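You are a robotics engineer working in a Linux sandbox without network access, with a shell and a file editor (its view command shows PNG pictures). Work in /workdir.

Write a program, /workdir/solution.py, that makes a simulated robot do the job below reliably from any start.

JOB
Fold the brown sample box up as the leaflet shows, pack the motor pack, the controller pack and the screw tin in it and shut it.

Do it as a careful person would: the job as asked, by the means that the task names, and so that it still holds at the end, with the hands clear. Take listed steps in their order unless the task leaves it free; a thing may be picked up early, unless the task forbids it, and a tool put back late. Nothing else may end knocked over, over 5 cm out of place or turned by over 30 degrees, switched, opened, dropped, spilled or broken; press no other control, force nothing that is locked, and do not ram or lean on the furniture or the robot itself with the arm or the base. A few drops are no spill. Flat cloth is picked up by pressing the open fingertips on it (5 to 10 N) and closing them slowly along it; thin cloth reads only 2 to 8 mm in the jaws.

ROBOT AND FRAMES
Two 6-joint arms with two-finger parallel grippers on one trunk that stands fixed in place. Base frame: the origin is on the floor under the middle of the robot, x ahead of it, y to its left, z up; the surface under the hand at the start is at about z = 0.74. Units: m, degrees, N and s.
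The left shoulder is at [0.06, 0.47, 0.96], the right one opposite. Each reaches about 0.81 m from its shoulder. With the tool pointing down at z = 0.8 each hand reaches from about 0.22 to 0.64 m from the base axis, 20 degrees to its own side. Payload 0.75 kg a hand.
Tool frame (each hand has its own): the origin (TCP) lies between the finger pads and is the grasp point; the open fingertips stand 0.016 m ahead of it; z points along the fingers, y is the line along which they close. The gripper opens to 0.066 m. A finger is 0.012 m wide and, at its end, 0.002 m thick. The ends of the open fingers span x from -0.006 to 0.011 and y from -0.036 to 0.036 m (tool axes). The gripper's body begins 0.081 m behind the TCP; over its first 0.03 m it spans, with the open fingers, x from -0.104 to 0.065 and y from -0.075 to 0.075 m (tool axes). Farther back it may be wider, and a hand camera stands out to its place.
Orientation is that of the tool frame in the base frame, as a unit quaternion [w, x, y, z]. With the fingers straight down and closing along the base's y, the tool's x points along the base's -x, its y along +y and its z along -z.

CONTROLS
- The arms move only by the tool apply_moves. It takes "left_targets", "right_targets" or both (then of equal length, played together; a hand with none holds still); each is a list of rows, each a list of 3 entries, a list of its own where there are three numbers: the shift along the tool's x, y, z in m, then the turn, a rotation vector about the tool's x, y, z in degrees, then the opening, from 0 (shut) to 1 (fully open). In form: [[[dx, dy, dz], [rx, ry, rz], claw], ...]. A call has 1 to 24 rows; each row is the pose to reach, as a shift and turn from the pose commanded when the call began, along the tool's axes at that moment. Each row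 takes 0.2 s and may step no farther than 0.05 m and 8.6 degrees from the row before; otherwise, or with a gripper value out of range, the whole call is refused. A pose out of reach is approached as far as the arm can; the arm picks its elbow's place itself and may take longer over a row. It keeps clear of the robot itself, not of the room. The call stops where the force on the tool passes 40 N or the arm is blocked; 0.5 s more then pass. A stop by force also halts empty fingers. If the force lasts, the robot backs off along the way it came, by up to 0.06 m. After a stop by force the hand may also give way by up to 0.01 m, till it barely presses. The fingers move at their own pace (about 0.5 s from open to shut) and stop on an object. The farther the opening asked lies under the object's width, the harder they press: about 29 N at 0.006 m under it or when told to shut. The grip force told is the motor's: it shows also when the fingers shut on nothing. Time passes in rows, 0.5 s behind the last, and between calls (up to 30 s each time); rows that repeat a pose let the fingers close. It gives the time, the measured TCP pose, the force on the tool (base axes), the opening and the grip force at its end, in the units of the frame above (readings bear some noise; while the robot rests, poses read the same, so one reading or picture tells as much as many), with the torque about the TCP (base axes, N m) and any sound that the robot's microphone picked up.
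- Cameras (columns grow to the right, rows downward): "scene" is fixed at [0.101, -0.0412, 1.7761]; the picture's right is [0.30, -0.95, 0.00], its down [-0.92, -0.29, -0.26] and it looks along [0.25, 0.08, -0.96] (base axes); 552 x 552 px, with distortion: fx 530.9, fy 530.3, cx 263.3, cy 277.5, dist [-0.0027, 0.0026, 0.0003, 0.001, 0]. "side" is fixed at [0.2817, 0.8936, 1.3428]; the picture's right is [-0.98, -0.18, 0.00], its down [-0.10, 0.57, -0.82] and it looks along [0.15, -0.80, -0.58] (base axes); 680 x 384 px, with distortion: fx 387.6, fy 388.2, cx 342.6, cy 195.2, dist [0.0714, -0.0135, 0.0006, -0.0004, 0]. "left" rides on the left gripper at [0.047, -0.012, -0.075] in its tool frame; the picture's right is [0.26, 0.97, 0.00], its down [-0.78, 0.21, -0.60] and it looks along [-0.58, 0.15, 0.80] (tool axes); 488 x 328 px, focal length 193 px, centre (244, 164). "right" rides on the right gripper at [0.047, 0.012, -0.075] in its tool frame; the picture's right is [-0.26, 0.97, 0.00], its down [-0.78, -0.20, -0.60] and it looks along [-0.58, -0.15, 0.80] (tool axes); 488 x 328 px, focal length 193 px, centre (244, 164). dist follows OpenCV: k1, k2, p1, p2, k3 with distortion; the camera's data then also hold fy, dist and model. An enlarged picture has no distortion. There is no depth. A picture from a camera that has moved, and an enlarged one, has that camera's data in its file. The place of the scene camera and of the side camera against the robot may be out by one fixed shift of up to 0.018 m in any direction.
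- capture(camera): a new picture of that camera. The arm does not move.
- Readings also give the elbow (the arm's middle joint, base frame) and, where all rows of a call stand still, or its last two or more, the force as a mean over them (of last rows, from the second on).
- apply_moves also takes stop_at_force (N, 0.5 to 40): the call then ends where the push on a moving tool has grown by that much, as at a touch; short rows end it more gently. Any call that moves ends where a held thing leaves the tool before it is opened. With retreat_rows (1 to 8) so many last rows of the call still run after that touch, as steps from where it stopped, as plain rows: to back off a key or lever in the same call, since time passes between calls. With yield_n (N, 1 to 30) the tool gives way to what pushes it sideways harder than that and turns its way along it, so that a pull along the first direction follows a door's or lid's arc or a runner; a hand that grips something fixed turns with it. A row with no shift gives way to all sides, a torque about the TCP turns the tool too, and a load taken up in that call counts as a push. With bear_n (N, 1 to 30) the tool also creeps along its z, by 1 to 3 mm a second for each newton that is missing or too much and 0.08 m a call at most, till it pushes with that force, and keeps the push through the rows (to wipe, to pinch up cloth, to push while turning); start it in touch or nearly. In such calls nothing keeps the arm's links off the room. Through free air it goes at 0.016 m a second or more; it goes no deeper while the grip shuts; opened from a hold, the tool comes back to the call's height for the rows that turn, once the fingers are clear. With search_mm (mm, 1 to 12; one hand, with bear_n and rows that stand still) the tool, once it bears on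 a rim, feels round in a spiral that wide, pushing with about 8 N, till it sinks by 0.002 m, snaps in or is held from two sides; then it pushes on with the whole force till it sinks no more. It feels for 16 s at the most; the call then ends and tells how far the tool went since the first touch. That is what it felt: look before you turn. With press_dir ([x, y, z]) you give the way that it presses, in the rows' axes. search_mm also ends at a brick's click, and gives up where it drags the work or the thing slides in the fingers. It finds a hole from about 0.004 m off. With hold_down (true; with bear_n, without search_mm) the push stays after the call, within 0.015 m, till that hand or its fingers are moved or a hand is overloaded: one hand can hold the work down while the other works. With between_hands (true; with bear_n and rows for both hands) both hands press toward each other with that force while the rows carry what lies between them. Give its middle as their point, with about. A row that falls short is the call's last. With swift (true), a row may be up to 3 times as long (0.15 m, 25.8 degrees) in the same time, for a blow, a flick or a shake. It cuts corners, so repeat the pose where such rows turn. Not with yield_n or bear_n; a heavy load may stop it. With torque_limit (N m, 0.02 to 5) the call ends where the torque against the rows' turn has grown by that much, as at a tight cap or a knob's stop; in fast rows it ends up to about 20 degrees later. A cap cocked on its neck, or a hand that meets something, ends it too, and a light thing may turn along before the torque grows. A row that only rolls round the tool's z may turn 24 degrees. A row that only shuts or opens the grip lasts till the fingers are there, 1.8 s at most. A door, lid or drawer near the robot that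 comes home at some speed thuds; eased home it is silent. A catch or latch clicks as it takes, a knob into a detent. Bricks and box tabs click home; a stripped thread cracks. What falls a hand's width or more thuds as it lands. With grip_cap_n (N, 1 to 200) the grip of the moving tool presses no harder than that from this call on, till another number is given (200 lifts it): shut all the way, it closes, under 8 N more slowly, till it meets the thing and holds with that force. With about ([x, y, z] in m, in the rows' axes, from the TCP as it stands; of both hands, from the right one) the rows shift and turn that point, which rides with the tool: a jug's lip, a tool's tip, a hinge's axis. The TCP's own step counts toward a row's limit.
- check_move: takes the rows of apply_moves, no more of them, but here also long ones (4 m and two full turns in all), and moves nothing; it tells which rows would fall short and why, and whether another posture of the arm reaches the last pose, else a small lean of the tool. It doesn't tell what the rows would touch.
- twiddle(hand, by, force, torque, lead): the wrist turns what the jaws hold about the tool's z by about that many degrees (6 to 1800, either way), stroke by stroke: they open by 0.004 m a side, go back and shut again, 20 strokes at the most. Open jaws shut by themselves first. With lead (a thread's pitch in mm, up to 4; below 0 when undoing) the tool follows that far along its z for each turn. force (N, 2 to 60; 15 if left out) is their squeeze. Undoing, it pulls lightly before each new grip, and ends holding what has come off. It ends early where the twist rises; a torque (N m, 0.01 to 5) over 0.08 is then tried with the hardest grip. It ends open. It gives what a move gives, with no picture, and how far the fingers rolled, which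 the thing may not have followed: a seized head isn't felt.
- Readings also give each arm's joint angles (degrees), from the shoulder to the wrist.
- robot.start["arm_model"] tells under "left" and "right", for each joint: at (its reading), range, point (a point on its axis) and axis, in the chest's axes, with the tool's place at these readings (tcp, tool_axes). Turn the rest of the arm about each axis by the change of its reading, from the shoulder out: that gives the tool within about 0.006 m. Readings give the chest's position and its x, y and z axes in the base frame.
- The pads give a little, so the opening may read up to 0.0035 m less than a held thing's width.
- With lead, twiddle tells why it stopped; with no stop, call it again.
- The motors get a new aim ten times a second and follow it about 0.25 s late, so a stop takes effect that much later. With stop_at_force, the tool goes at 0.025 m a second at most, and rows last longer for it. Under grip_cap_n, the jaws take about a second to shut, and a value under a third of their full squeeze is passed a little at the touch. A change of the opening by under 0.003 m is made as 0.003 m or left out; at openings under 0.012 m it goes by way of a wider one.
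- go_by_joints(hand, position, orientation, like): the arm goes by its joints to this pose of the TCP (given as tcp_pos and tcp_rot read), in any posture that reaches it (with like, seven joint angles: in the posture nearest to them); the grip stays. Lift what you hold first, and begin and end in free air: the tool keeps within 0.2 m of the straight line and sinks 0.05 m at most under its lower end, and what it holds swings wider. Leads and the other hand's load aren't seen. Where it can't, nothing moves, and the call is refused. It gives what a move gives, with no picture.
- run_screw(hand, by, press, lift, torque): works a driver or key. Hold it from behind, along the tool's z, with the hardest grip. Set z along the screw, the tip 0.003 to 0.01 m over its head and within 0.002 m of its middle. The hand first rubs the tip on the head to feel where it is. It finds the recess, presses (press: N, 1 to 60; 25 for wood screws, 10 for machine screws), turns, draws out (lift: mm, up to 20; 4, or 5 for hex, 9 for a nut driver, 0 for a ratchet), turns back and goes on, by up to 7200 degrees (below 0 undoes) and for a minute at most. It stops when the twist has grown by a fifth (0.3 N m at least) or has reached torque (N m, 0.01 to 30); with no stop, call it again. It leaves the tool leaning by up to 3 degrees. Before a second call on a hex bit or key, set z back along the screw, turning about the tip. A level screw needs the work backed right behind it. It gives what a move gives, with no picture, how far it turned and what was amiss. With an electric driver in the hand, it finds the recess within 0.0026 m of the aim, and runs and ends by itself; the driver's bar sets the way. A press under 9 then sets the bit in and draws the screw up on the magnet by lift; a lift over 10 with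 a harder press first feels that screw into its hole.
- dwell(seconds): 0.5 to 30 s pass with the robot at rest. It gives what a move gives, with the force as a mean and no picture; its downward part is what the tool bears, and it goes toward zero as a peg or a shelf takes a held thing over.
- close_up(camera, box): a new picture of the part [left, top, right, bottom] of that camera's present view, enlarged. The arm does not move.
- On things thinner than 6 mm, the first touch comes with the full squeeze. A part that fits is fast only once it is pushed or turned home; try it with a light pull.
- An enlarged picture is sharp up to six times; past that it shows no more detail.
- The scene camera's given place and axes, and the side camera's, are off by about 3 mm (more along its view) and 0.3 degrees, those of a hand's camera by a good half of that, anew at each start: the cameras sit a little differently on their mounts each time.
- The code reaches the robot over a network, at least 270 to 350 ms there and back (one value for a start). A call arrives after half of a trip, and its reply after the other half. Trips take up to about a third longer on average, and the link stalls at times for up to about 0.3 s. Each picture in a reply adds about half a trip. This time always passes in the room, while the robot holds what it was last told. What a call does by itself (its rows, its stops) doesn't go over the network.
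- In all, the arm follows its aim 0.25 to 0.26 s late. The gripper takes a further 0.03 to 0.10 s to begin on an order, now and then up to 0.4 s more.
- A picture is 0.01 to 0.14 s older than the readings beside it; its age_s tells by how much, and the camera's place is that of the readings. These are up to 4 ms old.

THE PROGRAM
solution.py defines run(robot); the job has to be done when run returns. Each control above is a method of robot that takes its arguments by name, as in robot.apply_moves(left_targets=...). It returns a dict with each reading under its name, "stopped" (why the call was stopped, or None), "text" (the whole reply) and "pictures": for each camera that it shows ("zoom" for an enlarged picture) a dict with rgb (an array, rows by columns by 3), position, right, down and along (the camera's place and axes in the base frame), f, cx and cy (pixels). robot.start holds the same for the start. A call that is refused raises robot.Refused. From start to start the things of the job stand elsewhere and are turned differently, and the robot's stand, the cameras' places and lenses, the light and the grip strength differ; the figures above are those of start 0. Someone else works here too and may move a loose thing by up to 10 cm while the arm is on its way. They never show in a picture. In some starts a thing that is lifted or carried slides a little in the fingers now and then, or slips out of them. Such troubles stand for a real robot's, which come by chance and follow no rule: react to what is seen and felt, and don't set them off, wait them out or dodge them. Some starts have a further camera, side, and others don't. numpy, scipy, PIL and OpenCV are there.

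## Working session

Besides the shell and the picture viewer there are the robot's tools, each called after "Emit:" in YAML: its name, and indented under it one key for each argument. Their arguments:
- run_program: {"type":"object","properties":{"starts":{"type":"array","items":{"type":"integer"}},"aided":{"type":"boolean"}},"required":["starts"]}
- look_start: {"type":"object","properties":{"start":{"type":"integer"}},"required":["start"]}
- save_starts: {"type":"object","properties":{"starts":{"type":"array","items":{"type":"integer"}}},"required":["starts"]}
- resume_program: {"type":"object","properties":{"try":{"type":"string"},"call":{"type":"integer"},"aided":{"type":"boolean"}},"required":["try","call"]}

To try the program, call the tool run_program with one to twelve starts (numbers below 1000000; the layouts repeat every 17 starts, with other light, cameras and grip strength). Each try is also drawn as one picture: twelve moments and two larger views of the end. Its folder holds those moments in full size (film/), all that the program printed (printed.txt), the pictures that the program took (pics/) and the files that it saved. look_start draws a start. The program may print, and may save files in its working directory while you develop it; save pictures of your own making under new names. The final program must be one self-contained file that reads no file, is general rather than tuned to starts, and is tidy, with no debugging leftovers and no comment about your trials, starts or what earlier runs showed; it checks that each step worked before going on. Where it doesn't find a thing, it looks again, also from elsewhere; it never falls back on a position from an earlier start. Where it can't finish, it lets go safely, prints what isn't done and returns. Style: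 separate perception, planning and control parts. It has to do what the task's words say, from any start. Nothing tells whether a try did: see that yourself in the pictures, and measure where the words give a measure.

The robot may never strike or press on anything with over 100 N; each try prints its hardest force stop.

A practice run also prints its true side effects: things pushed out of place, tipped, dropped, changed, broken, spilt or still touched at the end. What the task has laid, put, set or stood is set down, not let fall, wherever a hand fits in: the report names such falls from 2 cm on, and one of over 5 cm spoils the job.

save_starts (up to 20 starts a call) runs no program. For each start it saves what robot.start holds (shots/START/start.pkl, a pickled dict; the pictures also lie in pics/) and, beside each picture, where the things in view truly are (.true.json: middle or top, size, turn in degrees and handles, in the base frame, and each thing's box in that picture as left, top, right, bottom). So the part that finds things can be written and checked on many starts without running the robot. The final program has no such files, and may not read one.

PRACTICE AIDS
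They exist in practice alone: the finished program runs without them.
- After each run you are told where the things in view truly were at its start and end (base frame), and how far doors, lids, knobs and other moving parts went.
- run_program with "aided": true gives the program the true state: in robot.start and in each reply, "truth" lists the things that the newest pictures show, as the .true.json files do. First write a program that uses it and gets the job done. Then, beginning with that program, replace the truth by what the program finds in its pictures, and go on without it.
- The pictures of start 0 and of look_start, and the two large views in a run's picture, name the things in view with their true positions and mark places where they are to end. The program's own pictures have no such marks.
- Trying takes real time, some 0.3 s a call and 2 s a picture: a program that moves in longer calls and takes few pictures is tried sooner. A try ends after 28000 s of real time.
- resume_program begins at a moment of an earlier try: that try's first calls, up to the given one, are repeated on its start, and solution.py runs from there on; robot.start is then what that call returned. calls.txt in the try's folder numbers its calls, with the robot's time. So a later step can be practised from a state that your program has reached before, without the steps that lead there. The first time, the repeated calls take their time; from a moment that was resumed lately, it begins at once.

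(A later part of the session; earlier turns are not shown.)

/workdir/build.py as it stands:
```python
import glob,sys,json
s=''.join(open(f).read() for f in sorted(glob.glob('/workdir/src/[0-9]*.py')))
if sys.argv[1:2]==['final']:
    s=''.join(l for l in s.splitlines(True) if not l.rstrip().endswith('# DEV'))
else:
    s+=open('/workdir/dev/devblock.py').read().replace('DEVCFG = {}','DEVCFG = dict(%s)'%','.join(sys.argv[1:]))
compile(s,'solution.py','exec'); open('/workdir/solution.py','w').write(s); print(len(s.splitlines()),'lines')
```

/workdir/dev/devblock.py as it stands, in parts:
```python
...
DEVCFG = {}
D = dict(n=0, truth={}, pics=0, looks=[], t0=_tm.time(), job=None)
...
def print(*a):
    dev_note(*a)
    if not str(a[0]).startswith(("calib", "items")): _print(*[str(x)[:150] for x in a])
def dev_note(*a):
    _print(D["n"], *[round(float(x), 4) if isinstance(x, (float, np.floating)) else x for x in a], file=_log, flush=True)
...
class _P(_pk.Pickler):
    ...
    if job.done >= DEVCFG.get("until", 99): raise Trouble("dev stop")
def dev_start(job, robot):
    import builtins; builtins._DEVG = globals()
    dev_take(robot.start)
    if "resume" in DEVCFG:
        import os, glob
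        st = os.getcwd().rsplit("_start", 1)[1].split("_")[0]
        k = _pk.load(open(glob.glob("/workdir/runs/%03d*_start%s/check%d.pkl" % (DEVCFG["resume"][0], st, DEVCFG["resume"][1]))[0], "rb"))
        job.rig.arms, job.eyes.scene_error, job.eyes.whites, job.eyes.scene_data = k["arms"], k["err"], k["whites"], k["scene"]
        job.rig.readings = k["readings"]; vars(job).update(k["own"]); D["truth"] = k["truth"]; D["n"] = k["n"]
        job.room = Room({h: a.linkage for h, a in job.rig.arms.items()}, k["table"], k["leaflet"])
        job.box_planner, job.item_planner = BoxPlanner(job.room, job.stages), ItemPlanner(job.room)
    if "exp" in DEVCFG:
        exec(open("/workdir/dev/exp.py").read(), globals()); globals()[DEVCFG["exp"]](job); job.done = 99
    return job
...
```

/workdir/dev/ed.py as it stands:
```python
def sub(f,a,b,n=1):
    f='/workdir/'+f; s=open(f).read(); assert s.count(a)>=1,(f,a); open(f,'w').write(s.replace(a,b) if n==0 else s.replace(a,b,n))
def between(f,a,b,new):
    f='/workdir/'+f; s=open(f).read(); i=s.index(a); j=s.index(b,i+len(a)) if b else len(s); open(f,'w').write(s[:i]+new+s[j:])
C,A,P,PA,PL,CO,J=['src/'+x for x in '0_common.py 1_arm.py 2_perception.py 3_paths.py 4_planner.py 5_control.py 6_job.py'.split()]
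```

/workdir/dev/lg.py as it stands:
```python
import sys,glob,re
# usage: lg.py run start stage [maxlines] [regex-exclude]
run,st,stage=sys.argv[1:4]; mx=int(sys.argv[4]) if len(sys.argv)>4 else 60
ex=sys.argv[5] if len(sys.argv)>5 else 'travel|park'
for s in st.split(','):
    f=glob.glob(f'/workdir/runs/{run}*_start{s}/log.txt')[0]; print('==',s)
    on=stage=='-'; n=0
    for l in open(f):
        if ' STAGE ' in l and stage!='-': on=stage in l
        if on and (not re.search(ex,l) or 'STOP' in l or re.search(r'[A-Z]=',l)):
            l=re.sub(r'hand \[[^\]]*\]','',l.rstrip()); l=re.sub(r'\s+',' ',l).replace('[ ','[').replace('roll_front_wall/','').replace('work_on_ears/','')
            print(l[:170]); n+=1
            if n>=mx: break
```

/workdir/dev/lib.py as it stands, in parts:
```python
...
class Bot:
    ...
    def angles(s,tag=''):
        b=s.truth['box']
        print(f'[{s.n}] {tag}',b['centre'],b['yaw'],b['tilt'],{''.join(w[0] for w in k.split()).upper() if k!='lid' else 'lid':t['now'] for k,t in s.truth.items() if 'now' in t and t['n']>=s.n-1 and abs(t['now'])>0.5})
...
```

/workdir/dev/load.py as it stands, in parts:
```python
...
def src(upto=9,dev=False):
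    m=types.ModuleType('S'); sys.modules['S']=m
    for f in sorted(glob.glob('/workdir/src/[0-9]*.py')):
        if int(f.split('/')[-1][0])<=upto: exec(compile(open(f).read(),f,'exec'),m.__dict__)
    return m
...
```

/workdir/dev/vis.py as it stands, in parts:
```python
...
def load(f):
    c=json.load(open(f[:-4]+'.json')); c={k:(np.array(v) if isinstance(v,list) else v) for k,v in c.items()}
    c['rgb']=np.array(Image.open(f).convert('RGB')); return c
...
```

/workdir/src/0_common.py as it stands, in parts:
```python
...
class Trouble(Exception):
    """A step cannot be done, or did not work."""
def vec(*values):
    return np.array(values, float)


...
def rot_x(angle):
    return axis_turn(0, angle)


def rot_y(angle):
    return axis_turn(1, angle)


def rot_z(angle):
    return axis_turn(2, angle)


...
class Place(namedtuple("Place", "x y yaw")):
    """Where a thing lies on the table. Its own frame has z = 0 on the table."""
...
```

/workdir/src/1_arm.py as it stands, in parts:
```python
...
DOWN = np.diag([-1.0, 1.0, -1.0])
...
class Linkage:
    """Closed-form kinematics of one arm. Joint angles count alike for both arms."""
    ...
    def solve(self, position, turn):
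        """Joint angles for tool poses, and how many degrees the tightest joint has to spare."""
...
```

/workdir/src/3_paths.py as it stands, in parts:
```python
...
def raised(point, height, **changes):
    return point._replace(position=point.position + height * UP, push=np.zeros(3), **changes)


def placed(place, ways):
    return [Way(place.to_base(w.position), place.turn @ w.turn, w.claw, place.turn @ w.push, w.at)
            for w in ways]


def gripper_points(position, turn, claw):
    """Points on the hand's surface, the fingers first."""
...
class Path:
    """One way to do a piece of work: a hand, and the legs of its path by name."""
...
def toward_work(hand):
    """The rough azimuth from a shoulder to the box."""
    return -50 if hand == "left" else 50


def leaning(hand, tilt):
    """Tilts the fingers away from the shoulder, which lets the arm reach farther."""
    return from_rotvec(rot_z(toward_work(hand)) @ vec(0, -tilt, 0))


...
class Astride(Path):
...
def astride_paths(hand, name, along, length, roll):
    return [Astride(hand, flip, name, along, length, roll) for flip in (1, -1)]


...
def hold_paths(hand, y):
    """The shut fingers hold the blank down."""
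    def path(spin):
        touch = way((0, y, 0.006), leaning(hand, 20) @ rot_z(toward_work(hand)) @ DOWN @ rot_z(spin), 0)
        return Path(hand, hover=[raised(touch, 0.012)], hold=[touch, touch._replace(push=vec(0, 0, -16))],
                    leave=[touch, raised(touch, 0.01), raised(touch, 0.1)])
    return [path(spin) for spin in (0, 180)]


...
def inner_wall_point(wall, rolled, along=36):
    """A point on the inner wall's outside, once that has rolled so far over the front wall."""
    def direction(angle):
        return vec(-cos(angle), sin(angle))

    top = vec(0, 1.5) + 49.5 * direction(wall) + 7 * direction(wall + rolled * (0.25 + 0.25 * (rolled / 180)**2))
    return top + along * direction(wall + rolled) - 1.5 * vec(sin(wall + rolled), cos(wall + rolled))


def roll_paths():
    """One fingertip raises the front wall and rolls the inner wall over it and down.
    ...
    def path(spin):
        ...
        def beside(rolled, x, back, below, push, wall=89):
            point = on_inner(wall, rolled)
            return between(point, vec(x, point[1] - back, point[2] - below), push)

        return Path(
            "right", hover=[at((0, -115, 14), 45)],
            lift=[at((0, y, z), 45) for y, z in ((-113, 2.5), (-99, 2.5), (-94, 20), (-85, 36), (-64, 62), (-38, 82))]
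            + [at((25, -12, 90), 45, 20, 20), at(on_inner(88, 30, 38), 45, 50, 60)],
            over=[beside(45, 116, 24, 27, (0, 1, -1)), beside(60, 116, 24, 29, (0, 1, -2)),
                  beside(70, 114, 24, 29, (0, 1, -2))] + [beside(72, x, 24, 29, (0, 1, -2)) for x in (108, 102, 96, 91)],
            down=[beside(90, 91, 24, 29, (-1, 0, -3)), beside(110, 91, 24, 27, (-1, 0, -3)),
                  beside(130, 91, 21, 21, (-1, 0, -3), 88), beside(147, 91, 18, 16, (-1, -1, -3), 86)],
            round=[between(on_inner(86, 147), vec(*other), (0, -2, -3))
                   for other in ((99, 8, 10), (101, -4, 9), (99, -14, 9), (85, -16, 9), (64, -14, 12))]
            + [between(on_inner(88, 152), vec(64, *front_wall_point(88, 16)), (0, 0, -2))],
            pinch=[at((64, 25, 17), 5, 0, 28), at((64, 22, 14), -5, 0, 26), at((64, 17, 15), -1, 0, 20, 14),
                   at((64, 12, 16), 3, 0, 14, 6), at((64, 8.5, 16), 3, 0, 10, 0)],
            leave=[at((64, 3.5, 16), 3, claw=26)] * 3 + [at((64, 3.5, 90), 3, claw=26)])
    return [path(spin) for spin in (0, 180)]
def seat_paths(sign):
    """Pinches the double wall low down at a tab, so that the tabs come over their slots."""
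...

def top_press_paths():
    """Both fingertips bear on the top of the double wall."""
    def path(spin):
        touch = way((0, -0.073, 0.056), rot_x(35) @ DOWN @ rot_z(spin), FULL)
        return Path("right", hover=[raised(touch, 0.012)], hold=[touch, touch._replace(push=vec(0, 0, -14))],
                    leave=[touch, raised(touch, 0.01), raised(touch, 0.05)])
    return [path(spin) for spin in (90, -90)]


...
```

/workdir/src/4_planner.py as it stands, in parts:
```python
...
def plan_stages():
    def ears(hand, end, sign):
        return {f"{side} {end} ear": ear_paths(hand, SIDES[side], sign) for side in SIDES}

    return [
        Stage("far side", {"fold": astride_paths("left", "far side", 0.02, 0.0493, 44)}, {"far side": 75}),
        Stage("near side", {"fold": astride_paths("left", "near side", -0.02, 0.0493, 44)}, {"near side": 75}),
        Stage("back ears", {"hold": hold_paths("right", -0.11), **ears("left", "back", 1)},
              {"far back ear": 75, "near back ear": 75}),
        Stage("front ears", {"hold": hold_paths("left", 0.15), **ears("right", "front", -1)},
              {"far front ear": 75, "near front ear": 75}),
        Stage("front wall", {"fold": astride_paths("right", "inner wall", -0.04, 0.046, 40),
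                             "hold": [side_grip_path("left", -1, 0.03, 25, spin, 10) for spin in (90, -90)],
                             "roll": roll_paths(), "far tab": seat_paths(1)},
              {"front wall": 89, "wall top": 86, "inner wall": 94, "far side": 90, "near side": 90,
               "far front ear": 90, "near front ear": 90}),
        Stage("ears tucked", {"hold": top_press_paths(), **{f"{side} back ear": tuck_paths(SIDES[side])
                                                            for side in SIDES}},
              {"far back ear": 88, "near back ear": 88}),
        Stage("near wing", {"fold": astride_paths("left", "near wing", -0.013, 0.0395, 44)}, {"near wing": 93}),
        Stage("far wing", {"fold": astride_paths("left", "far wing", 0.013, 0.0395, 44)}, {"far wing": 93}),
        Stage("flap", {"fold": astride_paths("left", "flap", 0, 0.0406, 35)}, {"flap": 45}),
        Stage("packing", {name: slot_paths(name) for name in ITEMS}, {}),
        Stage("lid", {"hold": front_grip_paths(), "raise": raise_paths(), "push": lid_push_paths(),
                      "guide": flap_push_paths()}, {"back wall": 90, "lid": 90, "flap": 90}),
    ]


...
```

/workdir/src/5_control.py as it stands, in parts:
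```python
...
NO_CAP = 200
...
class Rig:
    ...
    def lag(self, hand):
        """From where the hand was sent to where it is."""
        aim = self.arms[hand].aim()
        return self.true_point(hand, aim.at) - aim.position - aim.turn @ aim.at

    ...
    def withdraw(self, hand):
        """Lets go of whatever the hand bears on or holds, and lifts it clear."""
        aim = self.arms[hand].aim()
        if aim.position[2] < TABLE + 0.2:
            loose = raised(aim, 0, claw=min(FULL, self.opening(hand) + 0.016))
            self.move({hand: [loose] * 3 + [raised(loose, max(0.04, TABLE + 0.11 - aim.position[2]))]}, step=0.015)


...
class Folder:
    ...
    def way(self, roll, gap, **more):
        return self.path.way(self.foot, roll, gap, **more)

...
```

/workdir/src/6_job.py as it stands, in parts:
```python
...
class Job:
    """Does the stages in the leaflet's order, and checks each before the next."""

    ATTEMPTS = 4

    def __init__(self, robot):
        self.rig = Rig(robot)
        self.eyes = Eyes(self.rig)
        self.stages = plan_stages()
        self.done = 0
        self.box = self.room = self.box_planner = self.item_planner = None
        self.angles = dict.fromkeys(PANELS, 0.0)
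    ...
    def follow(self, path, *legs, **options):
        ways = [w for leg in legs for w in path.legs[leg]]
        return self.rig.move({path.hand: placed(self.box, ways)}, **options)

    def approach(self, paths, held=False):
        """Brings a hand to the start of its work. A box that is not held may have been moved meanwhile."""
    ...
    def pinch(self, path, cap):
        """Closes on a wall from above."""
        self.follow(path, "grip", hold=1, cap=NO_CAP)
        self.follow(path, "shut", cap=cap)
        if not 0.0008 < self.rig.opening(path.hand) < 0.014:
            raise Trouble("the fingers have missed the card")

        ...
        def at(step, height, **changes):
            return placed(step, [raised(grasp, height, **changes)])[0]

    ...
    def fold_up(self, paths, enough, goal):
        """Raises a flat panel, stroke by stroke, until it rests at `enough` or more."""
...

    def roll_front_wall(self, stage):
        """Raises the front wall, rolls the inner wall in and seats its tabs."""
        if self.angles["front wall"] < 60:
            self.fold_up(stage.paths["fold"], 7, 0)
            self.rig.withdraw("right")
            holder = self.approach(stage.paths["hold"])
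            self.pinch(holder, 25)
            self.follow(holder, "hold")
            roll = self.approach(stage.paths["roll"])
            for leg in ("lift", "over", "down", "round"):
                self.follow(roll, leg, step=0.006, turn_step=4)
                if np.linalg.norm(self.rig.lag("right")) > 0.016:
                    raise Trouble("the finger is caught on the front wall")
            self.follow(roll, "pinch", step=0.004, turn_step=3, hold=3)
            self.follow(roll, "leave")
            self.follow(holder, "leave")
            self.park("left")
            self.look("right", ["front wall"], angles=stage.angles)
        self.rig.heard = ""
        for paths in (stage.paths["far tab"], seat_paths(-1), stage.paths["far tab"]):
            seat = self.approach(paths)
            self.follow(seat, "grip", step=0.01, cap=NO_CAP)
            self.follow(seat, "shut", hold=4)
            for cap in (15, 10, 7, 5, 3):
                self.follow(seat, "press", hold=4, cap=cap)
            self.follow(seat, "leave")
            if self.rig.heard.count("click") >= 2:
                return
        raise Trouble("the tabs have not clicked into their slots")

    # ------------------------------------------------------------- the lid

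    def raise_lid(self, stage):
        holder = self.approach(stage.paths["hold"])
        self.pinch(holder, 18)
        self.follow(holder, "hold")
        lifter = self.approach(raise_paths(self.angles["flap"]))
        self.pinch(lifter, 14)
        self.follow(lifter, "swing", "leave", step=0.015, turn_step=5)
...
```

```bash
cd /workdir && python3 - <<'E'
import sys; sys.path.insert(0,'dev')
from ed import *
sub(PA,'''    """The shut fingers hold the blank down."""
    def path(spin):
        touch = way((0, y, 0.006), leaning(hand, 20) @ rot_z(toward_work(hand)) @ DOWN @ rot_z(spin), 0)
''','''    """Both fingertips hold the blank down."""
    def path(spin):
        touch = way((0, y, 0.006), leaning(hand, 20) @ rot_z(toward_work(hand)) @ DOWN @ rot_z(spin), 0.045)
''')
sub(PL,'astride_paths("right", "inner wall", -0.04, 0.046, 40)','astride_paths("right", "inner wall", 0, 0.046, 40)')
sub(PA,'''direction(wall + rolled * (0.25 + 0.25 * (rolled / 180)**2))''','''direction(wall + min(rolled / 4, 22))''')
between(PA,'''            over=[beside(45''','''            round=[''','''            over=[beside(45, 116, 24, 27, (0, 1, -1)), beside(60, 116, 24, 29, (0, 1, -2)),
                  beside(75, 116, 24, 29, (0, 1, -2))] + [beside(88, x, 24, 29, (0, 1, -2)) for x in (114, 108, 102, 96, 91)],
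            down=[beside(100, 91, 24, 28, (-1, 0, -3)), beside(112, 91, 24, 27, (-1, 0, -3)),
                  beside(130, 91, 21, 21, (-1, 0, -3), 88), beside(147, 91, 18, 16, (-1, -1, -3), 86)],
''')
between(PA,'''            leave=[at((64, 3.5, 16), 3, claw=26)]''','''    return [path(spin)''','''            ease=[at((64, 3.5, 16), 2, claw=15)] * 2 + [at((64, 3.5, 22), 1, claw=15)],
            shut=[at((64, 3.5, 22), 1)],
            press=[at((64, 3.5, z), 1, push=(0, 0, -push)) for z, push in ((22, 8), (18, 14), (12, 16), (6, 16))],
            leave=[at((64, 3.5, 12), 1, claw=26)] * 3 + [at((64, 3.5, 90), 1, claw=26)])
''')
between(J,'''    def roll_front_wall(self, stage):''','''    # ------------------------------------------------------------- the lid''','''    def roll_front_wall(self, stage):
        """Raises the front wall, rolls the inner wall in and seats its tabs."""
        self.fold_up(stage.paths["fold"], 7, 0)
        self.rig.withdraw("right")
        holder = self.approach(stage.paths["hold"])
        self.pinch(holder, 25)
        self.follow(holder, "hold")
        self.angles["near side"] = 90
        roll = self.approach(stage.paths["roll"])
        self.rig.heard = ""
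        for leg in ("lift", "over", "down", "round"):
            self.follow(roll, leg, step=0.006, turn_step=4)
            if np.linalg.norm(self.rig.lag("right")) > 0.016:
                raise Trouble("the finger is caught on the front wall")
        self.follow(roll, "pinch", step=0.004, turn_step=3, hold=5)
        for cap in (8, 8, 10, 12):
            if "click" in self.rig.heard:
                break
            self.follow(roll, "ease", step=0.004)
            self.follow(roll, "shut", hold=4, cap=cap)
            self.follow(roll, "press", step=0.002, hold=2)
        self.follow(roll, "leave")
        self.follow(holder, "leave")
        if "click" not in self.rig.heard:
            raise Trouble("the tabs have not clicked into their slots")
        self.angles.update(stage.angles)

''')
sub(J,'ATTEMPTS = 4','ATTEMPTS = 1')
sub(PL,''', "far tab": seat_paths(1)}''','}')
E
python3 build.py 'resume=(57,4)' until=5; grep -h "STAGE front wall" runs/057_start{0,1,2,3,5,6,7,9,10,11}/log.txt | cut -d' ' -f1 | tr '\n' ' '
```

```text
2600 lines
247 191 199 243 187 206 187 323 225 264 
```

Emit:
resume_program:
  try: "057_start5"
  call: 187
  aided: true

```text
start 5: the program ran to its end; ended at 602 s after 87 calls; force stops 1, the hardest at 40 N; side effects: none; picture: runs/058_start5/film.png
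truly, at the start (base frame, m): brown sample box middle [0.353, 0.166, 0.741], turned -17.0 degrees; motor pack middle [0.37, -0.113, 0.751], turned 161.0 degrees; brown sample box inside top [0.354, 0.168, 0.743], turned -17.0 degrees; controller pack middle [0.258, -0.218, 0.75], turned -52.0 degrees; screw tin middle [0.476, -0.113, 0.75], turned -93.0 degrees; brown sample box right front ear middle [0.435, 0.035, 0.741], turned to -0.0 degrees (shut 90.0, open 0.0); brown sample box inner wall middle [0.308, 0.016, 0.741], turned to -0.0 degrees (shut 90.0, open 0.0); brown sample box wall top middle [0.316, 0.043, 0.741], turned to -0.0 degrees (shut 90.0, open 0.0); brown sample box front wall middle [0.324, 0.069, 0.741], turned to -0.0 degrees (shut 90.0, open 0.0); brown sample box left side middle [0.242, 0.2, 0.741], turned to 0.0 degrees (shut 90.0, open 0.0); brown sample box left front ear middle [0.213, 0.101, 0.741], turned to -0.0 degrees (shut 90.0, open 0.0); brown sample box right side middle [0.465, 0.133, 0.741], turned to 0.0 degrees (shut 90.0, open 0.0); brown sample box back wall middle [0.382, 0.263, 0.741], turned to -0.0 degrees (shut 90.0, open 0.0); brown sample box left back ear middle [0.271, 0.296, 0.741], turned to 0.0 degrees (shut 90.0, open 0.0); brown sample box right back ear middle [0.493, 0.23, 0.741], turned to 0.0 degrees (shut 90.0, open 0.0); leaflet middle [0.624, 0.213, 0.873], turned -98.0 degrees
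truly, at the end (base frame, m): brown sample box middle [0.36, -0.037, 0.742], turned 0.0 degrees; motor pack middle [0.485, -0.315, 0.751], turned 161.0 degrees; brown sample box inside top [0.36, -0.035, 0.743], turned 0.0 degrees; controller pack middle [0.605, -0.311, 0.75], turned -51.0 degrees; screw tin middle [0.543, -0.196, 0.75], turned -93.0 degrees; brown sample box wall top middle [0.359, -0.144, 0.783], turned to 31.0 degrees (shut 90.0, open 0.0)
truly, parts that move: brown sample box right front ear turns from 90 (shut) to 0 (open) degrees: -0 at the start, -8.7 to 146.1 on the way, 79.2 at the end; brown sample box inner wall turns from 90 (shut) to 0 (open) degrees: -0 at the start, -0 to 135.7 on the way, 75.8 at the end; brown sample box wall top turns from 90 (shut) to 0 (open) degrees: -0 at the start, -0 to 59.6 on the way, 31 at the end; brown sample box front wall turns from 90 (shut) to 0 (open) degrees: -0 at the start, -0.1 to 90.6 on the way, 51.7 at the end; brown sample box left side turns from 90 (shut) to 0 (open) degrees: 0 at the start, 0 to 141.9 on the way, 79 at the end; brown sample box left front ear turns from 90 (shut) to 0 (open) degrees: -0 at the start, -15.7 to 145.1 on the way, 78.8 at the end; brown sample box right side turns from 90 (shut) to 0 (open) degrees: 0 at the start, 0 to 139 on the way, 78.8 at the end; brown sample box back wall turns from 90 (shut) to 0 (open) degrees: -0 at the start, -1.1 to 1.9 on the way, -0 at the end
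front wall, attempt 1: a move was stopped in row 11 (right hand): the force on the tool passed its limit at 40 N (the readings are from after the stop
Stopped: a move was stopped in row 11 (right hand): the force on the tool passed its limit at 40 N (the readings are from after the stop); the command
END 4 FW=52 WT=31 IW=76 FS=79 FFE=79 FBE=75 NS=79 NFE=79 NBE=75 nw_=1 clock 602 real 1071 cpu 4
```

```bash
cd /workdir && python3 dev/lg.py 058 5 "front wall" 60 'travel|park|withdraw|stand'
```

```text
== 5
187 STAGE front wall clock 394.9 real 690 cpu 2
188 travel/travel r lag [0 -1 -1] F [0 1 -1] op 65.9/0 FS=75 FFE=76 FBE=75 NS=75 NFE=75 NBE=75
193 reach motor pack 0.8163 [0.001 0. 0. ]
194 shift_one/carry r lag [-2 0 0] F [1 1 2] op 65.9/0
195 shift_one/carry r lag [-2 0 -2] F [0 1 3] op 50.8/14
196 shift_one/carry r lag [-1 -2 0] F [-4 -1 0] op 50.8/13
197 shift_one/carry r lag [0 -1 -2] F [1 0 3] op 50.8/14
197 carried motor pack 0.0508 True 0.0508
198 shift_one/carry r lag [1 -1 -2] F [2 0 0] op 63.7/0
199 shift_one/carry r lag [0 -2 2] F [0 -1 -3] op 63.7/0
200 laid motor pack 0.8238 [0.0015 -0.001 0. ]
203 reach controller pack 0.7737 [-0.001 0.0005 0. ]
204 shift_one/carry r lag [-1 0 -1] F [1 1 2] op 63.7/0
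205 shift_one/carry r lag [-1 -1 -2] F [0 1 6] op 36.7/12
206 shift_one/carry r lag [0 1 -1] F [-7 -2 1] op 36.7/13
207 shift_one/carry r lag [0 2 -3] F [-8 -2 5] op 36.7/13
207 carried controller pack 0.0367 True 0.0367
208 shift_one/carry r lag [1 2 -6] F [1 0 1] op 49.9/0
209 shift_one/carry r lag [1 2 0] F [1 0 -2] op 49.9/0
210 laid controller pack 0.8189 [0.001 0.002 0. ]
215 LOOK [0.392 -0.017 5.433] vs true [5.8 -0.3] 0.4 tilt 0 329/371 []
216 pinch/grip l lag [0 0 -3] F [-3 6 2] op 12.1/0
217 pinch/shut l lag [2 1 -2] F [-1 3 2] op 2.2/14 NS=89
218 make_room/move_box l lag [-1 2 -2] F [-4 7 0] op 2.2/15
219 move_box/leave l lag [-2 1 -1] F [1 1 -2] op 30.2/0 NS=77
221 LOOK [0.371 -0.038 0.441] vs true [5.7 -0.1] 0.4 tilt 0 335/379 []
228 LOOK [0.371 -0.038 0.446] vs true [5.8 0.3] 0.4 tilt 0 338/344 []
232 fold_up/lift r lag [-1 -1 -2] F [-1 -3 24] op 60.1/8
233 fold_up/lift r lag [-1 -2 -2] F [-7 -11 28] op 57.1/6 WT=15 IW=18
234 fold_up/lift r lag [-1 -1 -2] F [-6 -12 27] op 54.7/7 IW=37
235 lift/release r lag [-1 -1 -2] F [3 2 6] op 64.6/0 WT=2 IW=15
236 lift/release r lag [0 0 -2] F [1 1 -2] op 64.4/0
237 LOOK [0.371 -0.036 0.342] vs true [6.2 0.3] 0.3 tilt 0 248/255 [('inner wall', 15, 14.7)]
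242 LOOK [0.371 -0.036 0.348] vs true [6.1 0.1] 0.3 tilt 0 311/329 []
243 pinch/grip l lag [-2 1 -1] F [-2 3 2] op 12.2/0
244 pinch/shut l lag [-1 0 0] F [-2 4 1] op 2.0/27 NS=90
245 hold l lag [0 1 0] F [-1 2 16] op 2.0/27
250 LOOK [0.371 -0.037 0.316] vs true [6.5 -0. ] 0.3 tilt 0 336/356 []
251 lift r lag [2 -3 -2] F [0 -2 -4] op 0.0/21 FW=42 WT=12 IW=30 NFE=85
252 lift r lag [-1 -2 0] F [-5 -2 2] op 60.1/0 FW=84 WT=9 IW=25 FS=71 FFE=87 NFE=89
253 over r lag [6 -1 5] F [8 2 0] op 47.5/2 FW=90 WT=18 IW=55 FS=89 FFE=90
254 down r lag [6 3 7] F [3 2 3] op 36.0/0 FW=85 IW=114
255 round r lag [4 -1 2] F [-1 -2 5] op 32.6/1 FW=86 WT=15 IW=123
256 round r lag [3 -4 -1] F [0 0 1] op 23.0/3 FW=90 IW=136 STOP stopped in row 1 (right hand): the held thing left the tool; the commanded pose is now the measured one
257 round l lag [-1 1 -1] F [2 -4 7] op 2.0/27 | r lag [3 -2 -1] F [2 1 0] op 23.0/4
258 pinch r lag [0 2 1] F [4 4 -1] op 14.2/18 WT=38 IW=129
259 ease r lag [-1 3 0] F [0 1 -3] op 17.5/9 WT=31 IW=131
260 shut r lag [-1 3 1] F [-3 -1 -3] op 16.9/8 WT=33
261 press r lag [-5 -1 -5] F [-2 -2 23] op 16.2/6 WT=43 IW=126
262 ease r lag [-5 0 -8] F [1 1 -6] op 15.8/5
263 shut r lag [-5 1 -7] F [0 2 -6] op 15.8/6 BW=2
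264 press r lag [-9 -3 -5] F [-7 -6 24] op 14.6/5 WT=47 IW=125 BW=0
265 ease r lag [-5 2 -7] F [-2 1 -6] op 14.0/3 BW=2
266 shut r lag [-5 2 -4] F [0 1 -5] op 13.3/8 WT=49 NS=92
267 press r lag [-8 -2 -5] F [-4 -3 24] op 10.6/13 WT=56 IW=122 BW=0
268 ease r lag [-4 3 -5] F [0 0 -5] op 15.1/2 WT=48
269 shut r lag [-2 3 -2] F [-2 -1 -6] op 9.5/12 WT=55
270 press r lag [-6 -2 -5] F [0 -1 0] op 9.0/11 WT=60 IW=120 STOP stopped in row 11 (right hand): the force on the tool passed its limit at 40 N (the readings are from af
270 front wall, attempt 1: a move was stopped in row 11 (right hand): the force on the tool passed its limit at 40 N (the readings are from after the stop); the commanded
271 clear_hands/withdraw r lag [0 0 -3] F [1 0 -2] op 24.8/0 FW=52 WT=31 IW=77 FS=80 FFE=80 NS=90 NFE=87
```

```bash
cd /workdir && for s in 0 9; do python3 dev/lg.py 057 $s "front wall" 200 'travel|park|withdraw|stand|LOOK|hover' | awk '/round/{p=1} p' | grep -E "WT|IW|heard|shut|STOP" | cut -c1-110; echo; done; for s in 1 2 6 7 10 11; do python3 dev/lg.py 057 $s "front wall" 200 'travel' | grep -E " (over|round|pinch) r" | head -3 | sed 's/lag.*op//' | cut -c1-50 | tr '\n' '|'; echo; done
```

```text
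281 round r lag [1 -3 1] F [-4 -5 6] op 27.4/4 WT=98 IW=48
282 pinch r lag [3 0 4] F [6 4 -1] op 10.4/23 FW=90 WT=70 IW=106
283 leave r lag [1 -1 2] F [0 2 -3] op 25.5/0 IW=108
293 shut r lag [-5 -2 -3] F [-4 -2 2] op 8.1/29 NBE=73
306 shut r lag [0 0 -3] F [1 1 5] op 8.1/29 WT=74 IW=106
309 press r lag [0 0 -3] F [2 2 8] op 8.9/6 WT=77 IW=103
311 press r lag [0 0 -4] F [1 0 7] op 9.2/3 WT=79 IW=101
319 shut r lag [-6 3 -3] F [0 -1 5] op 8.1/29
322 press r lag [-6 3 -3] F [1 0 8] op 9.2/6 heard: click, click
325 leave r lag [-4 5 0] F [-1 0 -1] op 24.4/0 IW=99

357 round r lag [2 -2 3] F [-4 -6 6] op 27.3/4 WT=97 IW=48
358 pinch r lag [4 1 5] F [6 5 -2] op 9.3/26 FW=90 WT=70 IW=109
369 shut r lag [0 -3 -2] F [1 2 5] op 8.4/33
371 press r lag [0 -3 -2] F [1 2 8] op 8.7/11 WT=72
375 leave r lag [1 -3 -1] F [0 0 -2] op 25.4/0 WT=75 IW=104
382 shut r lag [-3 -1 -2] F [0 -2 6] op 8.4/33
385 press r lag [-3 -1 -2] F [0 -1 8] op 9.0/7 WT=77
386 press r lag [-3 -1 -2] F [0 0 8] op 9.0/7 IW=103
387 press r lag [-3 -1 -2] F [1 1 7] op 9.3/4 WT=79 IW=101
395 shut r lag [-1 4 -1] F [1 1 3] op 8.1/33 heard: click, click
401 leave r lag [-2 3 1] F [0 -1 -2] op 24.8/0 IW=99

238 over r  47.8/0 FW=90 WT=22 IW=38 FS=89 FFE=90|240 round r  25.7/3 FW=89 WT=26 IW=125|241 pinch r  10.2/27 FW=91 WT=49|
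231 over r  48.0/1 FW=90 WT=22 IW=32 FS=86 FFE=91|233 round r  25.7/4 IW=46|234 pinch r  12.9/29 WT=74 IW=96|
238 over r  46.4/0 FW=90 WT=14 IW=39 FS=82 FFE=91|259 over r  47.8/0 FW=48 FS=92 FFE=88|261 round r  27.2/2 FW=76 IW=48 FS=50 FFE=87 NS=92|
218 over r  46.6/1 FW=90 WT=18 IW=42 FS=90 FFE=90|220 round r  27.0/3 FW=89 WT=15 IW=133|221 pinch r  11.8/22 WT=43 IW=128|
257 over r  47.3/1 FW=90 WT=20 IW=40 FS=90 FFE=90|259 round r  25.5/3 FW=90 WT=16 IW=134|260 pinch r  13.0/19 WT=42 IW=128|
309 over r  47.2/1 FW=90 WT=23 IW=34 FS=87 FFE=90|311 round r  27.4/4 WT=98 IW=45|312 pinch r  12.3/25 WT=73 IW=100|
```

```bash
cd /workdir && cat dev/t_plan.py && python3 - <<'E'
import sys; sys.path.insert(0,'dev')
from load import *
S=src(4); import pickle
from scipy.spatial import cKDTree
st=pickle.load(open('shots/0/start.pkl','rb')); L={h:S.Linkage(st,h) for h in S.HANDS}
def dense(w):
    p=S.gripper_points(*w[:3]); b=p[16:]; return np.vstack([p]+[(b[:,None]+b[None])[np.linalg.norm(b[:,None]-b[None],axis=2)<.085]/2])
for box in (S.Place(.38,-.03,0),S.Place(.42,-.08,-15),S.Place(.36,.06,10)):
  for k,r in enumerate(S.roll_paths()):
    ws=S.placed(box,[w for l in r.legs.values() for w in l]); print('roll',k,L['right'].solve(np.array([w.position for w in ws]),np.array([w.turn for w in ws]))[1].min().round(),end=' | ')
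  print()
R=cKDTree(dense(S.roll_paths()[0].legs['shut'][0]))
for lean in (30,40):
  for spin in (90,-90,0,180):
    w=S.way((-0.06,-0.073,0.056),S.rot_x(-lean)@S.DOWN@S.rot_z(spin),0.0); d=dense(w)
    print(lean,spin,'gap',(R.query(d)[0].min()*1000).round(),'low',(d[16:,2].min()*1000).round(),[L['left'].solve(*S.placed(b,[w])[0][:2])[1].round() for b in (S.Place(.38,-.03,0),S.Place(.42,-.08,-15),S.Place(.36,.06,10))])
E
```

```text
import sys,time,os; sys.path.insert(0,'/workdir/dev')
from load import *
S=src(4); globals().update({k:v for k,v in S.__dict__.items() if not k.startswith('__')})
def world(i):
    T=truth(i); start=pickle.load(open(f'shots/{i}/start.pkl','rb'))
    f=f'runs/055_start{i}/pics/003_scene.png'; sc=Picture(pic(f) if os.path.exists(f) else start['pictures']['scene']).moved(vec(0,.005,-.012,0,0,0))
    lf=find_leaflet(sc); tb=TableTop([sc]); b=T['brown sample box']
    if i in(4,8,12,16): k=np.argmax(tb.inward[:,1]); tb.offsets[tb.inward[:,1]>.5]-=.08
    return Room({h:Linkage(start,h) for h in HANDS},tb,lf),Place(*b['centre'][:2],b['yaw']),{n:Place(*T[n]['centre'][:2],T[n]['yaw']) for n in ITEMS}
if __name__=='__main__':
  t=time.time(); stages=plan_stages(); print('stages',time.time()-t)
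  for i in [int(a) for a in sys.argv[1:]] or range(17):
    room,p,items=world(i); t=time.time(); P=BoxPlanner(room,stages); t1=time.time(); out=[]
    print(i,'leaflet',np.array(room.leaflet).round(3),'box',np.array(p))
    for k,s in enumerate(stages):
        p,path=P.next_place(k,p); out.append((f'->{np.array(p).round(2)}{path.hand[0]} ' if path else '')+f'{P.stage_room(k,np.array([p]))[0]:.0f}')
    print('   ',' '.join(out),'t',round(t1-t,1),round(time.time()-t1,1))
roll 0 17.0 | roll 1 5.0 | 
roll 0 22.0 | roll 1 8.0 | 
roll 0 -20.0 | roll 1 -16.0 | 
30 90 gap 5.0 low 103.0 [np.float64(21.0), np.float64(6.0), np.float64(19.0)]
30 -90 gap 3.0 low 87.0 [np.float64(22.0), np.float64(7.0), np.float64(18.0)]
30 0 gap 7.0 low 103.0 [np.float64(22.0), np.float64(6.0), np.float64(19.0)]
30 180 gap 12.0 low 103.0 [np.float64(22.0), np.float64(7.0), np.float64(18.0)]
40 90 gap 2.0 low 85.0 [np.float64(22.0), np.float64(11.0), np.float64(10.0)]
40 -90 gap 4.0 low 62.0 [np.float64(22.0), np.float64(11.0), np.float64(10.0)]
40 0 gap 10.0 low 82.0 [np.float64(22.0), np.float64(11.0), np.float64(10.0)]
40 180 gap 12.0 low 82.0 [np.float64(19.0), np.float64(12.0), np.float64(1.0)]
```

```bash
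cd /workdir && python3 - <<'E'
import sys; sys.path.insert(0,'dev')
from load import *
S=src(4); import pickle
from scipy.spatial import cKDTree
st=pickle.load(open('shots/0/start.pkl','rb')); L={h:S.Linkage(st,h) for h in S.HANDS}
def dense(w):
    p=S.gripper_points(*w[:3]); b=p[16:]; return np.vstack([p]+[(b[:,None]+b[None])[np.linalg.norm(b[:,None]-b[None],axis=2)<.085]/2])
R=cKDTree(dense(S.roll_paths()[0].legs['shut'][0])); B=(S.Place(.38,-.03,0),S.Place(.42,-.08,-15),S.Place(.36,.0,5))
for lean,side in ((25,15),(25,22),(35,15),(35,22)):
  for spin in (90,-90,0,180):
    w=S.way((-0.062,-0.073,0.056),S.rot_x(-lean)@S.rot_y(-side)@S.DOWN@S.rot_z(spin),0.0); d=dense(w)
    print(lean,side,spin,'gap',(R.query(d)[0].min()*1000).round(),'low',(d[16:,2].min()*1000).round(),'xmin',(d[d[:,2]<.13,0].min()*1000).round(),[int(L['left'].solve(*S.placed(b,[w])[0][:2])[1]) for b in B])
E
```

```text
25 15 90 gap 12.0 low 102.0 xmin -163.0 [23, 14, 25]
25 15 -90 gap 10.0 low 90.0 xmin -163.0 [8, 15, -3]
25 15 0 gap 12.0 low 105.0 xmin -157.0 [23, 14, 25]
25 15 180 gap 20.0 low 104.0 xmin -205.0 [23, 15, 24]
25 22 90 gap 25.0 low 96.0 xmin -179.0 [23, 17, 25]
25 22 -90 gap 24.0 low 84.0 xmin -179.0 [-2, 17, 10]
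25 22 0 gap 21.0 low 98.0 xmin -168.0 [23, 17, 25]
25 22 180 gap 31.0 low 91.0 xmin -233.0 [23, 17, 25]
35 15 90 gap 19.0 low 86.0 xmin -167.0 [12, 18, 8]
35 15 -90 gap 22.0 low 67.0 xmin -167.0 [11, 18, 0]
35 15 0 gap 15.0 low 85.0 xmin -157.0 [11, 18, 8]
35 15 180 gap 17.0 low 85.0 xmin -221.0 [11, 18, 8]
35 22 90 gap 30.0 low 80.0 xmin -179.0 [10, 14, 11]
35 22 -90 gap 31.0 low 61.0 xmin -179.0 [10, 13, 11]
35 22 0 gap 27.0 low 81.0 xmin -181.0 [10, 14, 11]
35 22 180 gap 30.0 low 79.0 xmin -239.0 [10, 13, 11]
```

```bash
cd /workdir && python3 - <<'E'
import sys; sys.path.insert(0,'dev')
from ed import *
between(PA,'''            pinch=[at((64, 25, 17)''','''def top_press_paths''','''            pinch=[at((64, 25, 16), 5, 0, 28), at((64, 22, 12), -5, 0, 26), at((64, 17, 10), -1, 0, 20, 14),
                   at((64, 12, 9), 2, 0, 14, 6), at((64, 8.5, 9), 1, 0, 10, 0)],
            shut=[at((64, 3.5, 9), 1)], leave=[at((64, 3.5, 9), 1, claw=26)] * 3 + [at((64, 3.5, 90), 1, claw=26)])
    return [path(0)]


def seat_paths():
    """The shut fingers press the double wall's top down, which drives the tabs into their slots."""
    def path(spin):
        touch = way((-0.06, -0.073, 0.056), rot_x(-28) @ rot_y(-22) @ DOWN @ rot_z(spin), 0)
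        return Path("left", hover=[raised(touch, 0.02)], touch=[raised(touch, 0.005)],
                    press=[touch._replace(push=vec(0, 0, -10))], force=[touch._replace(push=vec(0, 0, -18))],
                    leave=[touch, raised(touch, 0.012), raised(touch, 0.05)])
    return [path(spin) for spin in (90, 0)]


''')
sub(PL,'''"roll": roll_paths()}''','''"roll": roll_paths(), "seat": seat_paths()}''')
between(J,'''        self.follow(roll, "pinch", step''','''        if "click" not in self.rig.heard:
            raise''','''        self.follow(roll, "pinch", step=0.004, turn_step=3, hold=5)
        self.follow(roll, "shut", hold=8)
        self.follow(holder, "leave")
        self.angles.update(stage.angles)
        seat = self.approach(stage.paths["seat"], held=True)
        self.follow(seat, "touch", step=0.006)
        for leg, cap in (("press", NO_CAP), ("press", 14), ("force", 14), ("force", 7), ("force", NO_CAP)):
            if "click" not in self.rig.heard:
                self.follow(roll, "shut", hold=2, cap=cap)
                self.follow(seat, leg, step=0.002, hold=3)
        self.follow(roll, "leave")
        self.follow(seat, "leave", step=0.01)
''')
E
python3 build.py 'resume=(57,4)' until=5
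```

```text
2599 lines
```

Emit:
resume_program:
  try: "057_start5"
  call: 187
  aided: true

```text
start 5: the program ran to its end; ended at 605 s after 93 calls; force stops 0; side effects: none; picture: runs/059_start5/film.png
truly, at the start (base frame, m): brown sample box middle [0.353, 0.166, 0.741], turned -17.0 degrees; motor pack middle [0.37, -0.113, 0.751], turned 161.0 degrees; brown sample box inside top [0.354, 0.168, 0.743], turned -17.0 degrees; controller pack middle [0.258, -0.218, 0.75], turned -52.0 degrees; screw tin middle [0.476, -0.113, 0.75], turned -93.0 degrees; brown sample box right front ear middle [0.435, 0.035, 0.741], turned to -0.0 degrees (shut 90.0, open 0.0); brown sample box inner wall middle [0.308, 0.016, 0.741], turned to -0.0 degrees (shut 90.0, open 0.0); brown sample box wall top middle [0.316, 0.043, 0.741], turned to -0.0 degrees (shut 90.0, open 0.0); brown sample box front wall middle [0.324, 0.069, 0.741], turned to -0.0 degrees (shut 90.0, open 0.0); brown sample box left side middle [0.242, 0.2, 0.741], turned to 0.0 degrees (shut 90.0, open 0.0); brown sample box left front ear middle [0.213, 0.101, 0.741], turned to -0.0 degrees (shut 90.0, open 0.0); brown sample box right side middle [0.465, 0.133, 0.741], turned to 0.0 degrees (shut 90.0, open 0.0); brown sample box back wall middle [0.382, 0.263, 0.741], turned to -0.0 degrees (shut 90.0, open 0.0); brown sample box left back ear middle [0.271, 0.296, 0.741], turned to 0.0 degrees (shut 90.0, open 0.0); brown sample box right back ear middle [0.493, 0.23, 0.741], turned to 0.0 degrees (shut 90.0, open 0.0); leaflet middle [0.624, 0.213, 0.873], turned -98.0 degrees
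truly, at the end (base frame, m): brown sample box middle [0.368, -0.034, 0.742], turned 1.0 degrees; motor pack middle [0.485, -0.315, 0.751], turned 161.0 degrees; brown sample box inside top [0.368, -0.033, 0.743], turned 1.0 degrees; controller pack middle [0.604, -0.313, 0.75], turned -52.0 degrees; screw tin middle [0.543, -0.196, 0.75], turned -93.0 degrees
truly, parts that move: brown sample box right front ear turns from 90 (shut) to 0 (open) degrees: -0 at the start, -0 to 90 on the way, 81 at the end; brown sample box inner wall turns from 90 (shut) to 0 (open) degrees: -0 at the start, -0 to 130.2 on the way, 68.7 at the end; brown sample box wall top turns from 90 (shut) to 0 (open) degrees: -0 at the start, -0 to 81.6 on the way, 40.8 at the end; brown sample box front wall turns from 90 (shut) to 0 (open) degrees: -0 at the start, -0.1 to 90.6 on the way, 52.6 at the end; brown sample box left side turns from 90 (shut) to 0 (open) degrees: 0 at the start, 0 to 90.3 on the way, 81.6 at the end; brown sample box left front ear turns from 90 (shut) to 0 (open) degrees: -0 at the start, -0 to 90 on the way, 81.1 at the end; brown sample box right side turns from 90 (shut) to 0 (open) degrees: 0 at the start, 0 to 89.6 on the way, 81.5 at the end; brown sample box back wall turns from 90 (shut) to 0 (open) degrees: -0 at the start, -0.9 to 0.1 on the way, -0 at the end
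front wall, attempt 1: the tabs have not clicked into their slots
Stopped: the tabs have not clicked into their slots. Not done: front wall, ears tucked, near wing, far wing, flap, packing, lid.
END 4 FW=53 WT=41 IW=69 FS=82 FFE=81 FBE=75 NS=82 NFE=81 NBE=75 clock 605 real 395 cpu 3
```

```bash
cd /workdir && python3 dev/lg.py 059 5 "front wall" 80 'travel|park|withdraw|stand' | awk '/ over /{p=1} p'
```

```text
254 over r lag [6 1 6] F [6 0 1] op 47.2/2 FW=90 WT=22 IW=50 FS=90 FFE=90
255 down r lag [6 3 9] F [4 3 4] op 34.7/0 FW=83 IW=109
256 round r lag [4 0 4] F [0 -2 6] op 32.2/2 FW=85 WT=18 IW=117
257 round r lag [3 -4 0] F [-3 -4 5] op 24.7/4 FW=89 IW=130
258 pinch r lag [5 -1 8] F [-4 -8 10] op 10.3/18 FW=91 WT=51 IW=124 FS=88
259 shut r lag [5 -2 7] F [-5 -6 10] op 8.3/24 WT=58 IW=121
260 leave l lag [0 -1 -2] F [0 0 -3] op 29.9/0
263 touch l lag [0 0 1] F [1 -1 2] op 0.0/22
264 shut r lag [5 0 7] F [-2 -3 7] op 8.3/24
265 press l lag [0 2 -2] F [2 -3 16] op 0.0/21 WT=60
266 shut r lag [5 0 7] F [0 -3 8] op 8.5/14 IW=119
267 press l lag [0 3 -2] F [2 -2 16] op 0.0/21
268 shut r lag [5 0 7] F [0 -3 6] op 8.5/14
269 force l lag [0 3 -2] F [1 -3 26] op 0.0/21
270 shut r lag [5 1 6] F [0 -3 5] op 8.8/9 WT=64 IW=116
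271 force l lag [0 4 -3] F [2 -4 23] op 0.0/21 WT=67 IW=113
272 shut r lag [5 1 6] F [2 -1 7] op 8.3/27
273 force l lag [0 4 -3] F [3 -3 24] op 0.0/21
274 leave r lag [-1 2 1] F [1 0 -2] op 26.3/0 WT=82 IW=74
275 leave l lag [-1 2 -2] F [0 1 -2] op 0.0/22 FW=53 WT=41 IW=69 FS=82 FFE=81 NS=82 NFE=81
275 front wall, attempt 1: the tabs have not clicked into their slots
280 Stopped: the tabs have not clicked into their slots. Not done: front wall, ears tucked, near wing, far wing, flap, packing, lid.
280 END 4 FW=53 WT=41 IW=69 FS=82 FFE=81 FBE=75 NS=82 NFE=81 NBE=75 clock 605 real 395 cpu 3
```

```bash
cd /workdir && python3 - <<'E'
import sys; sys.path.insert(0,'dev')
from ed import *
between(J,'''        for leg, cap in (("press", NO_CAP)''','''        self.follow(roll, "leave")''','''        self.follow(seat, "force", step=0.002)
        for cap in (7, 5, 3, 2, 1, 20, 5, 3, 2, 1):
            if "click" not in self.rig.heard:
                self.follow(roll, "shut", hold=4, cap=cap)
''')
sub('dev/devblock.py','''    if "exp" in DEVCFG:''','''    if "at" in DEVCFG:
        k = _pk.load(open(DEVCFG["at"], "rb")); job.rig.arms = k["arms"]; job.rig.readings = k["readings"]; vars(job).update(k["own"]); D["truth"] = k["truth"]; D["n"] = k["n"]
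    if "exp" in DEVCFG:''')
sub('dev/devblock.py','''def dev_start(job''','''def dev_mark(job, name):
    dev_note("MARK", name)
    _P(open(f"mark_{name}.pkl", "wb")).dump(dict(arms=job.rig.arms, readings={k: v for k, v in job.rig.readings.items() if k != "pictures"},
        own={k: v for k, v in vars(job).items() if k not in ("rig", "eyes", "stages", "room", "box_planner", "item_planner")}, truth=D["truth"], n=D["n"]))
def dev_start(job''')
sub(J,'''        self.follow(seat, "touch", step=0.006)
''','''        self.follow(seat, "touch", step=0.006)
        dev_mark(self, "touch")  # DEV
''')
E
python3 build.py 'resume=(57,4)' until=5
```

```text
2606 lines
```

Emit:
resume_program:
  try: "057_start5"
  call: 187
  aided: true

```text
start 5: the program ran to its end; ended at 595 s after 85 calls; force stops 0; side effects: none; picture: runs/060_start5/film.png
truly, at the start (base frame, m): brown sample box middle [0.353, 0.166, 0.741], turned -17.0 degrees; motor pack middle [0.37, -0.113, 0.751], turned 161.0 degrees; brown sample box inside top [0.354, 0.168, 0.743], turned -17.0 degrees; controller pack middle [0.258, -0.218, 0.75], turned -52.0 degrees; screw tin middle [0.476, -0.113, 0.75], turned -93.0 degrees; brown sample box right front ear middle [0.435, 0.035, 0.741], turned to -0.0 degrees (shut 90.0, open 0.0); brown sample box inner wall middle [0.308, 0.016, 0.741], turned to -0.0 degrees (shut 90.0, open 0.0); brown sample box wall top middle [0.316, 0.043, 0.741], turned to -0.0 degrees (shut 90.0, open 0.0); brown sample box front wall middle [0.324, 0.069, 0.741], turned to -0.0 degrees (shut 90.0, open 0.0); brown sample box left side middle [0.242, 0.2, 0.741], turned to 0.0 degrees (shut 90.0, open 0.0); brown sample box left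 front ear middle [0.213, 0.101, 0.741], turned to -0.0 degrees (shut 90.0, open 0.0); brown sample box right side middle [0.465, 0.133, 0.741], turned to 0.0 degrees (shut 90.0, open 0.0); brown sample box back wall middle [0.382, 0.263, 0.741], turned to -0.0 degrees (shut 90.0, open 0.0); brown sample box left back ear middle [0.271, 0.296, 0.741], turned to 0.0 degrees (shut 90.0, open 0.0); brown sample box right back ear middle [0.493, 0.23, 0.741], turned to 0.0 degrees (shut 90.0, open 0.0); leaflet middle [0.624, 0.213, 0.873], turned -98.0 degrees
truly, at the end (base frame, m): brown sample box middle [0.369, -0.034, 0.742], turned 1.0 degrees; motor pack middle [0.485, -0.315, 0.751], turned 161.0 degrees; brown sample box inside top [0.368, -0.032, 0.743], turned 1.0 degrees; controller pack middle [0.604, -0.314, 0.75], turned -51.0 degrees; screw tin middle [0.543, -0.196, 0.75], turned -93.0 degrees
truly, parts that move: brown sample box right front ear turns from 90 (shut) to 0 (open) degrees: -0 at the start, -0 to 90.3 on the way, 89.6 at the end; brown sample box inner wall turns from 90 (shut) to 0 (open) degrees: -0 at the start, -0 to 108.4 on the way, 89 at the end; brown sample box wall top turns from 90 (shut) to 0 (open) degrees: -0 at the start, -0 to 90.1 on the way, 90.1 at the end; brown sample box front wall turns from 90 (shut) to 0 (open) degrees: -0 at the start, -0.1 to 90.5 on the way, 89.4 at the end; brown sample box left side turns from 90 (shut) to 0 (open) degrees: 0 at the start, 0 to 90 on the way, 89.2 at the end; brown sample box left front ear turns from 90 (shut) to 0 (open) degrees: -0 at the start, -0 to 90 on the way, 89.6 at the end; brown sample box right side turns from 90 (shut) to 0 (open) degrees: 0 at the start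, 0 to 89.6 on the way, 89.2 at the end; brown sample box back wall turns from 90 (shut) to 0 (open) degrees: -0 at the start, -0.6 to 0.1 on the way, -0.1 at the end
Stopped: dev stop. Not done: ears tucked, near wing, far wing, flap, packing, lid.
END 5 FW=89 WT=90 IW=89 FS=89 FFE=90 FBE=75 NS=89 NFE=90 NBE=75 clock 594 real 365 cpu 3
```

```bash
cd /workdir && python3 dev/lg.py 060 5 "front wall" 80 'travel|park|withdraw|stand' | awk '/ over /{p=1} p' | cut -c1-120; head -3 runs/060_start5/calls.txt
```

```text
254 over r lag [6 1 6] F [7 1 -1] op 46.8/2 FW=90 WT=35 IW=36 FS=90 FFE=90
255 down r lag [6 5 11] F [5 3 4] op 34.9/1 FW=83 WT=81 IW=40
256 round r lag [4 0 4] F [-1 -1 6] op 32.0/2 FW=86 WT=79 IW=56
257 round r lag [4 -5 1] F [-1 -5 4] op 25.6/4 FW=87 WT=81 IW=66
258 pinch r lag [6 0 9] F [-3 -6 10] op 13.0/25 FW=90 WT=73 IW=99
259 shut r lag [6 0 9] F [-2 -5 9] op 12.2/23 WT=71 IW=102
260 leave l lag [0 1 -4] F [1 2 -1] op 29.9/0 IW=108
263 touch l lag [0 1 0] F [1 -2 1] op 0.0/19
263 MARK touch
264 force l lag [-1 4 -3] F [2 -2 25] op 0.0/19
265 shut r lag [6 2 7] F [-1 -3 6] op 9.0/8 WT=84 IW=96 heard: click, click
266 leave r lag [-1 3 1] F [0 -1 -3] op 25.9/0 WT=90 IW=89
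267 leave l lag [-1 3 -2] F [1 1 -3] op 0.0/20
1 2.7 s go_by_joints
2 4.8 s go_by_joints
3 5.1 s capture
```

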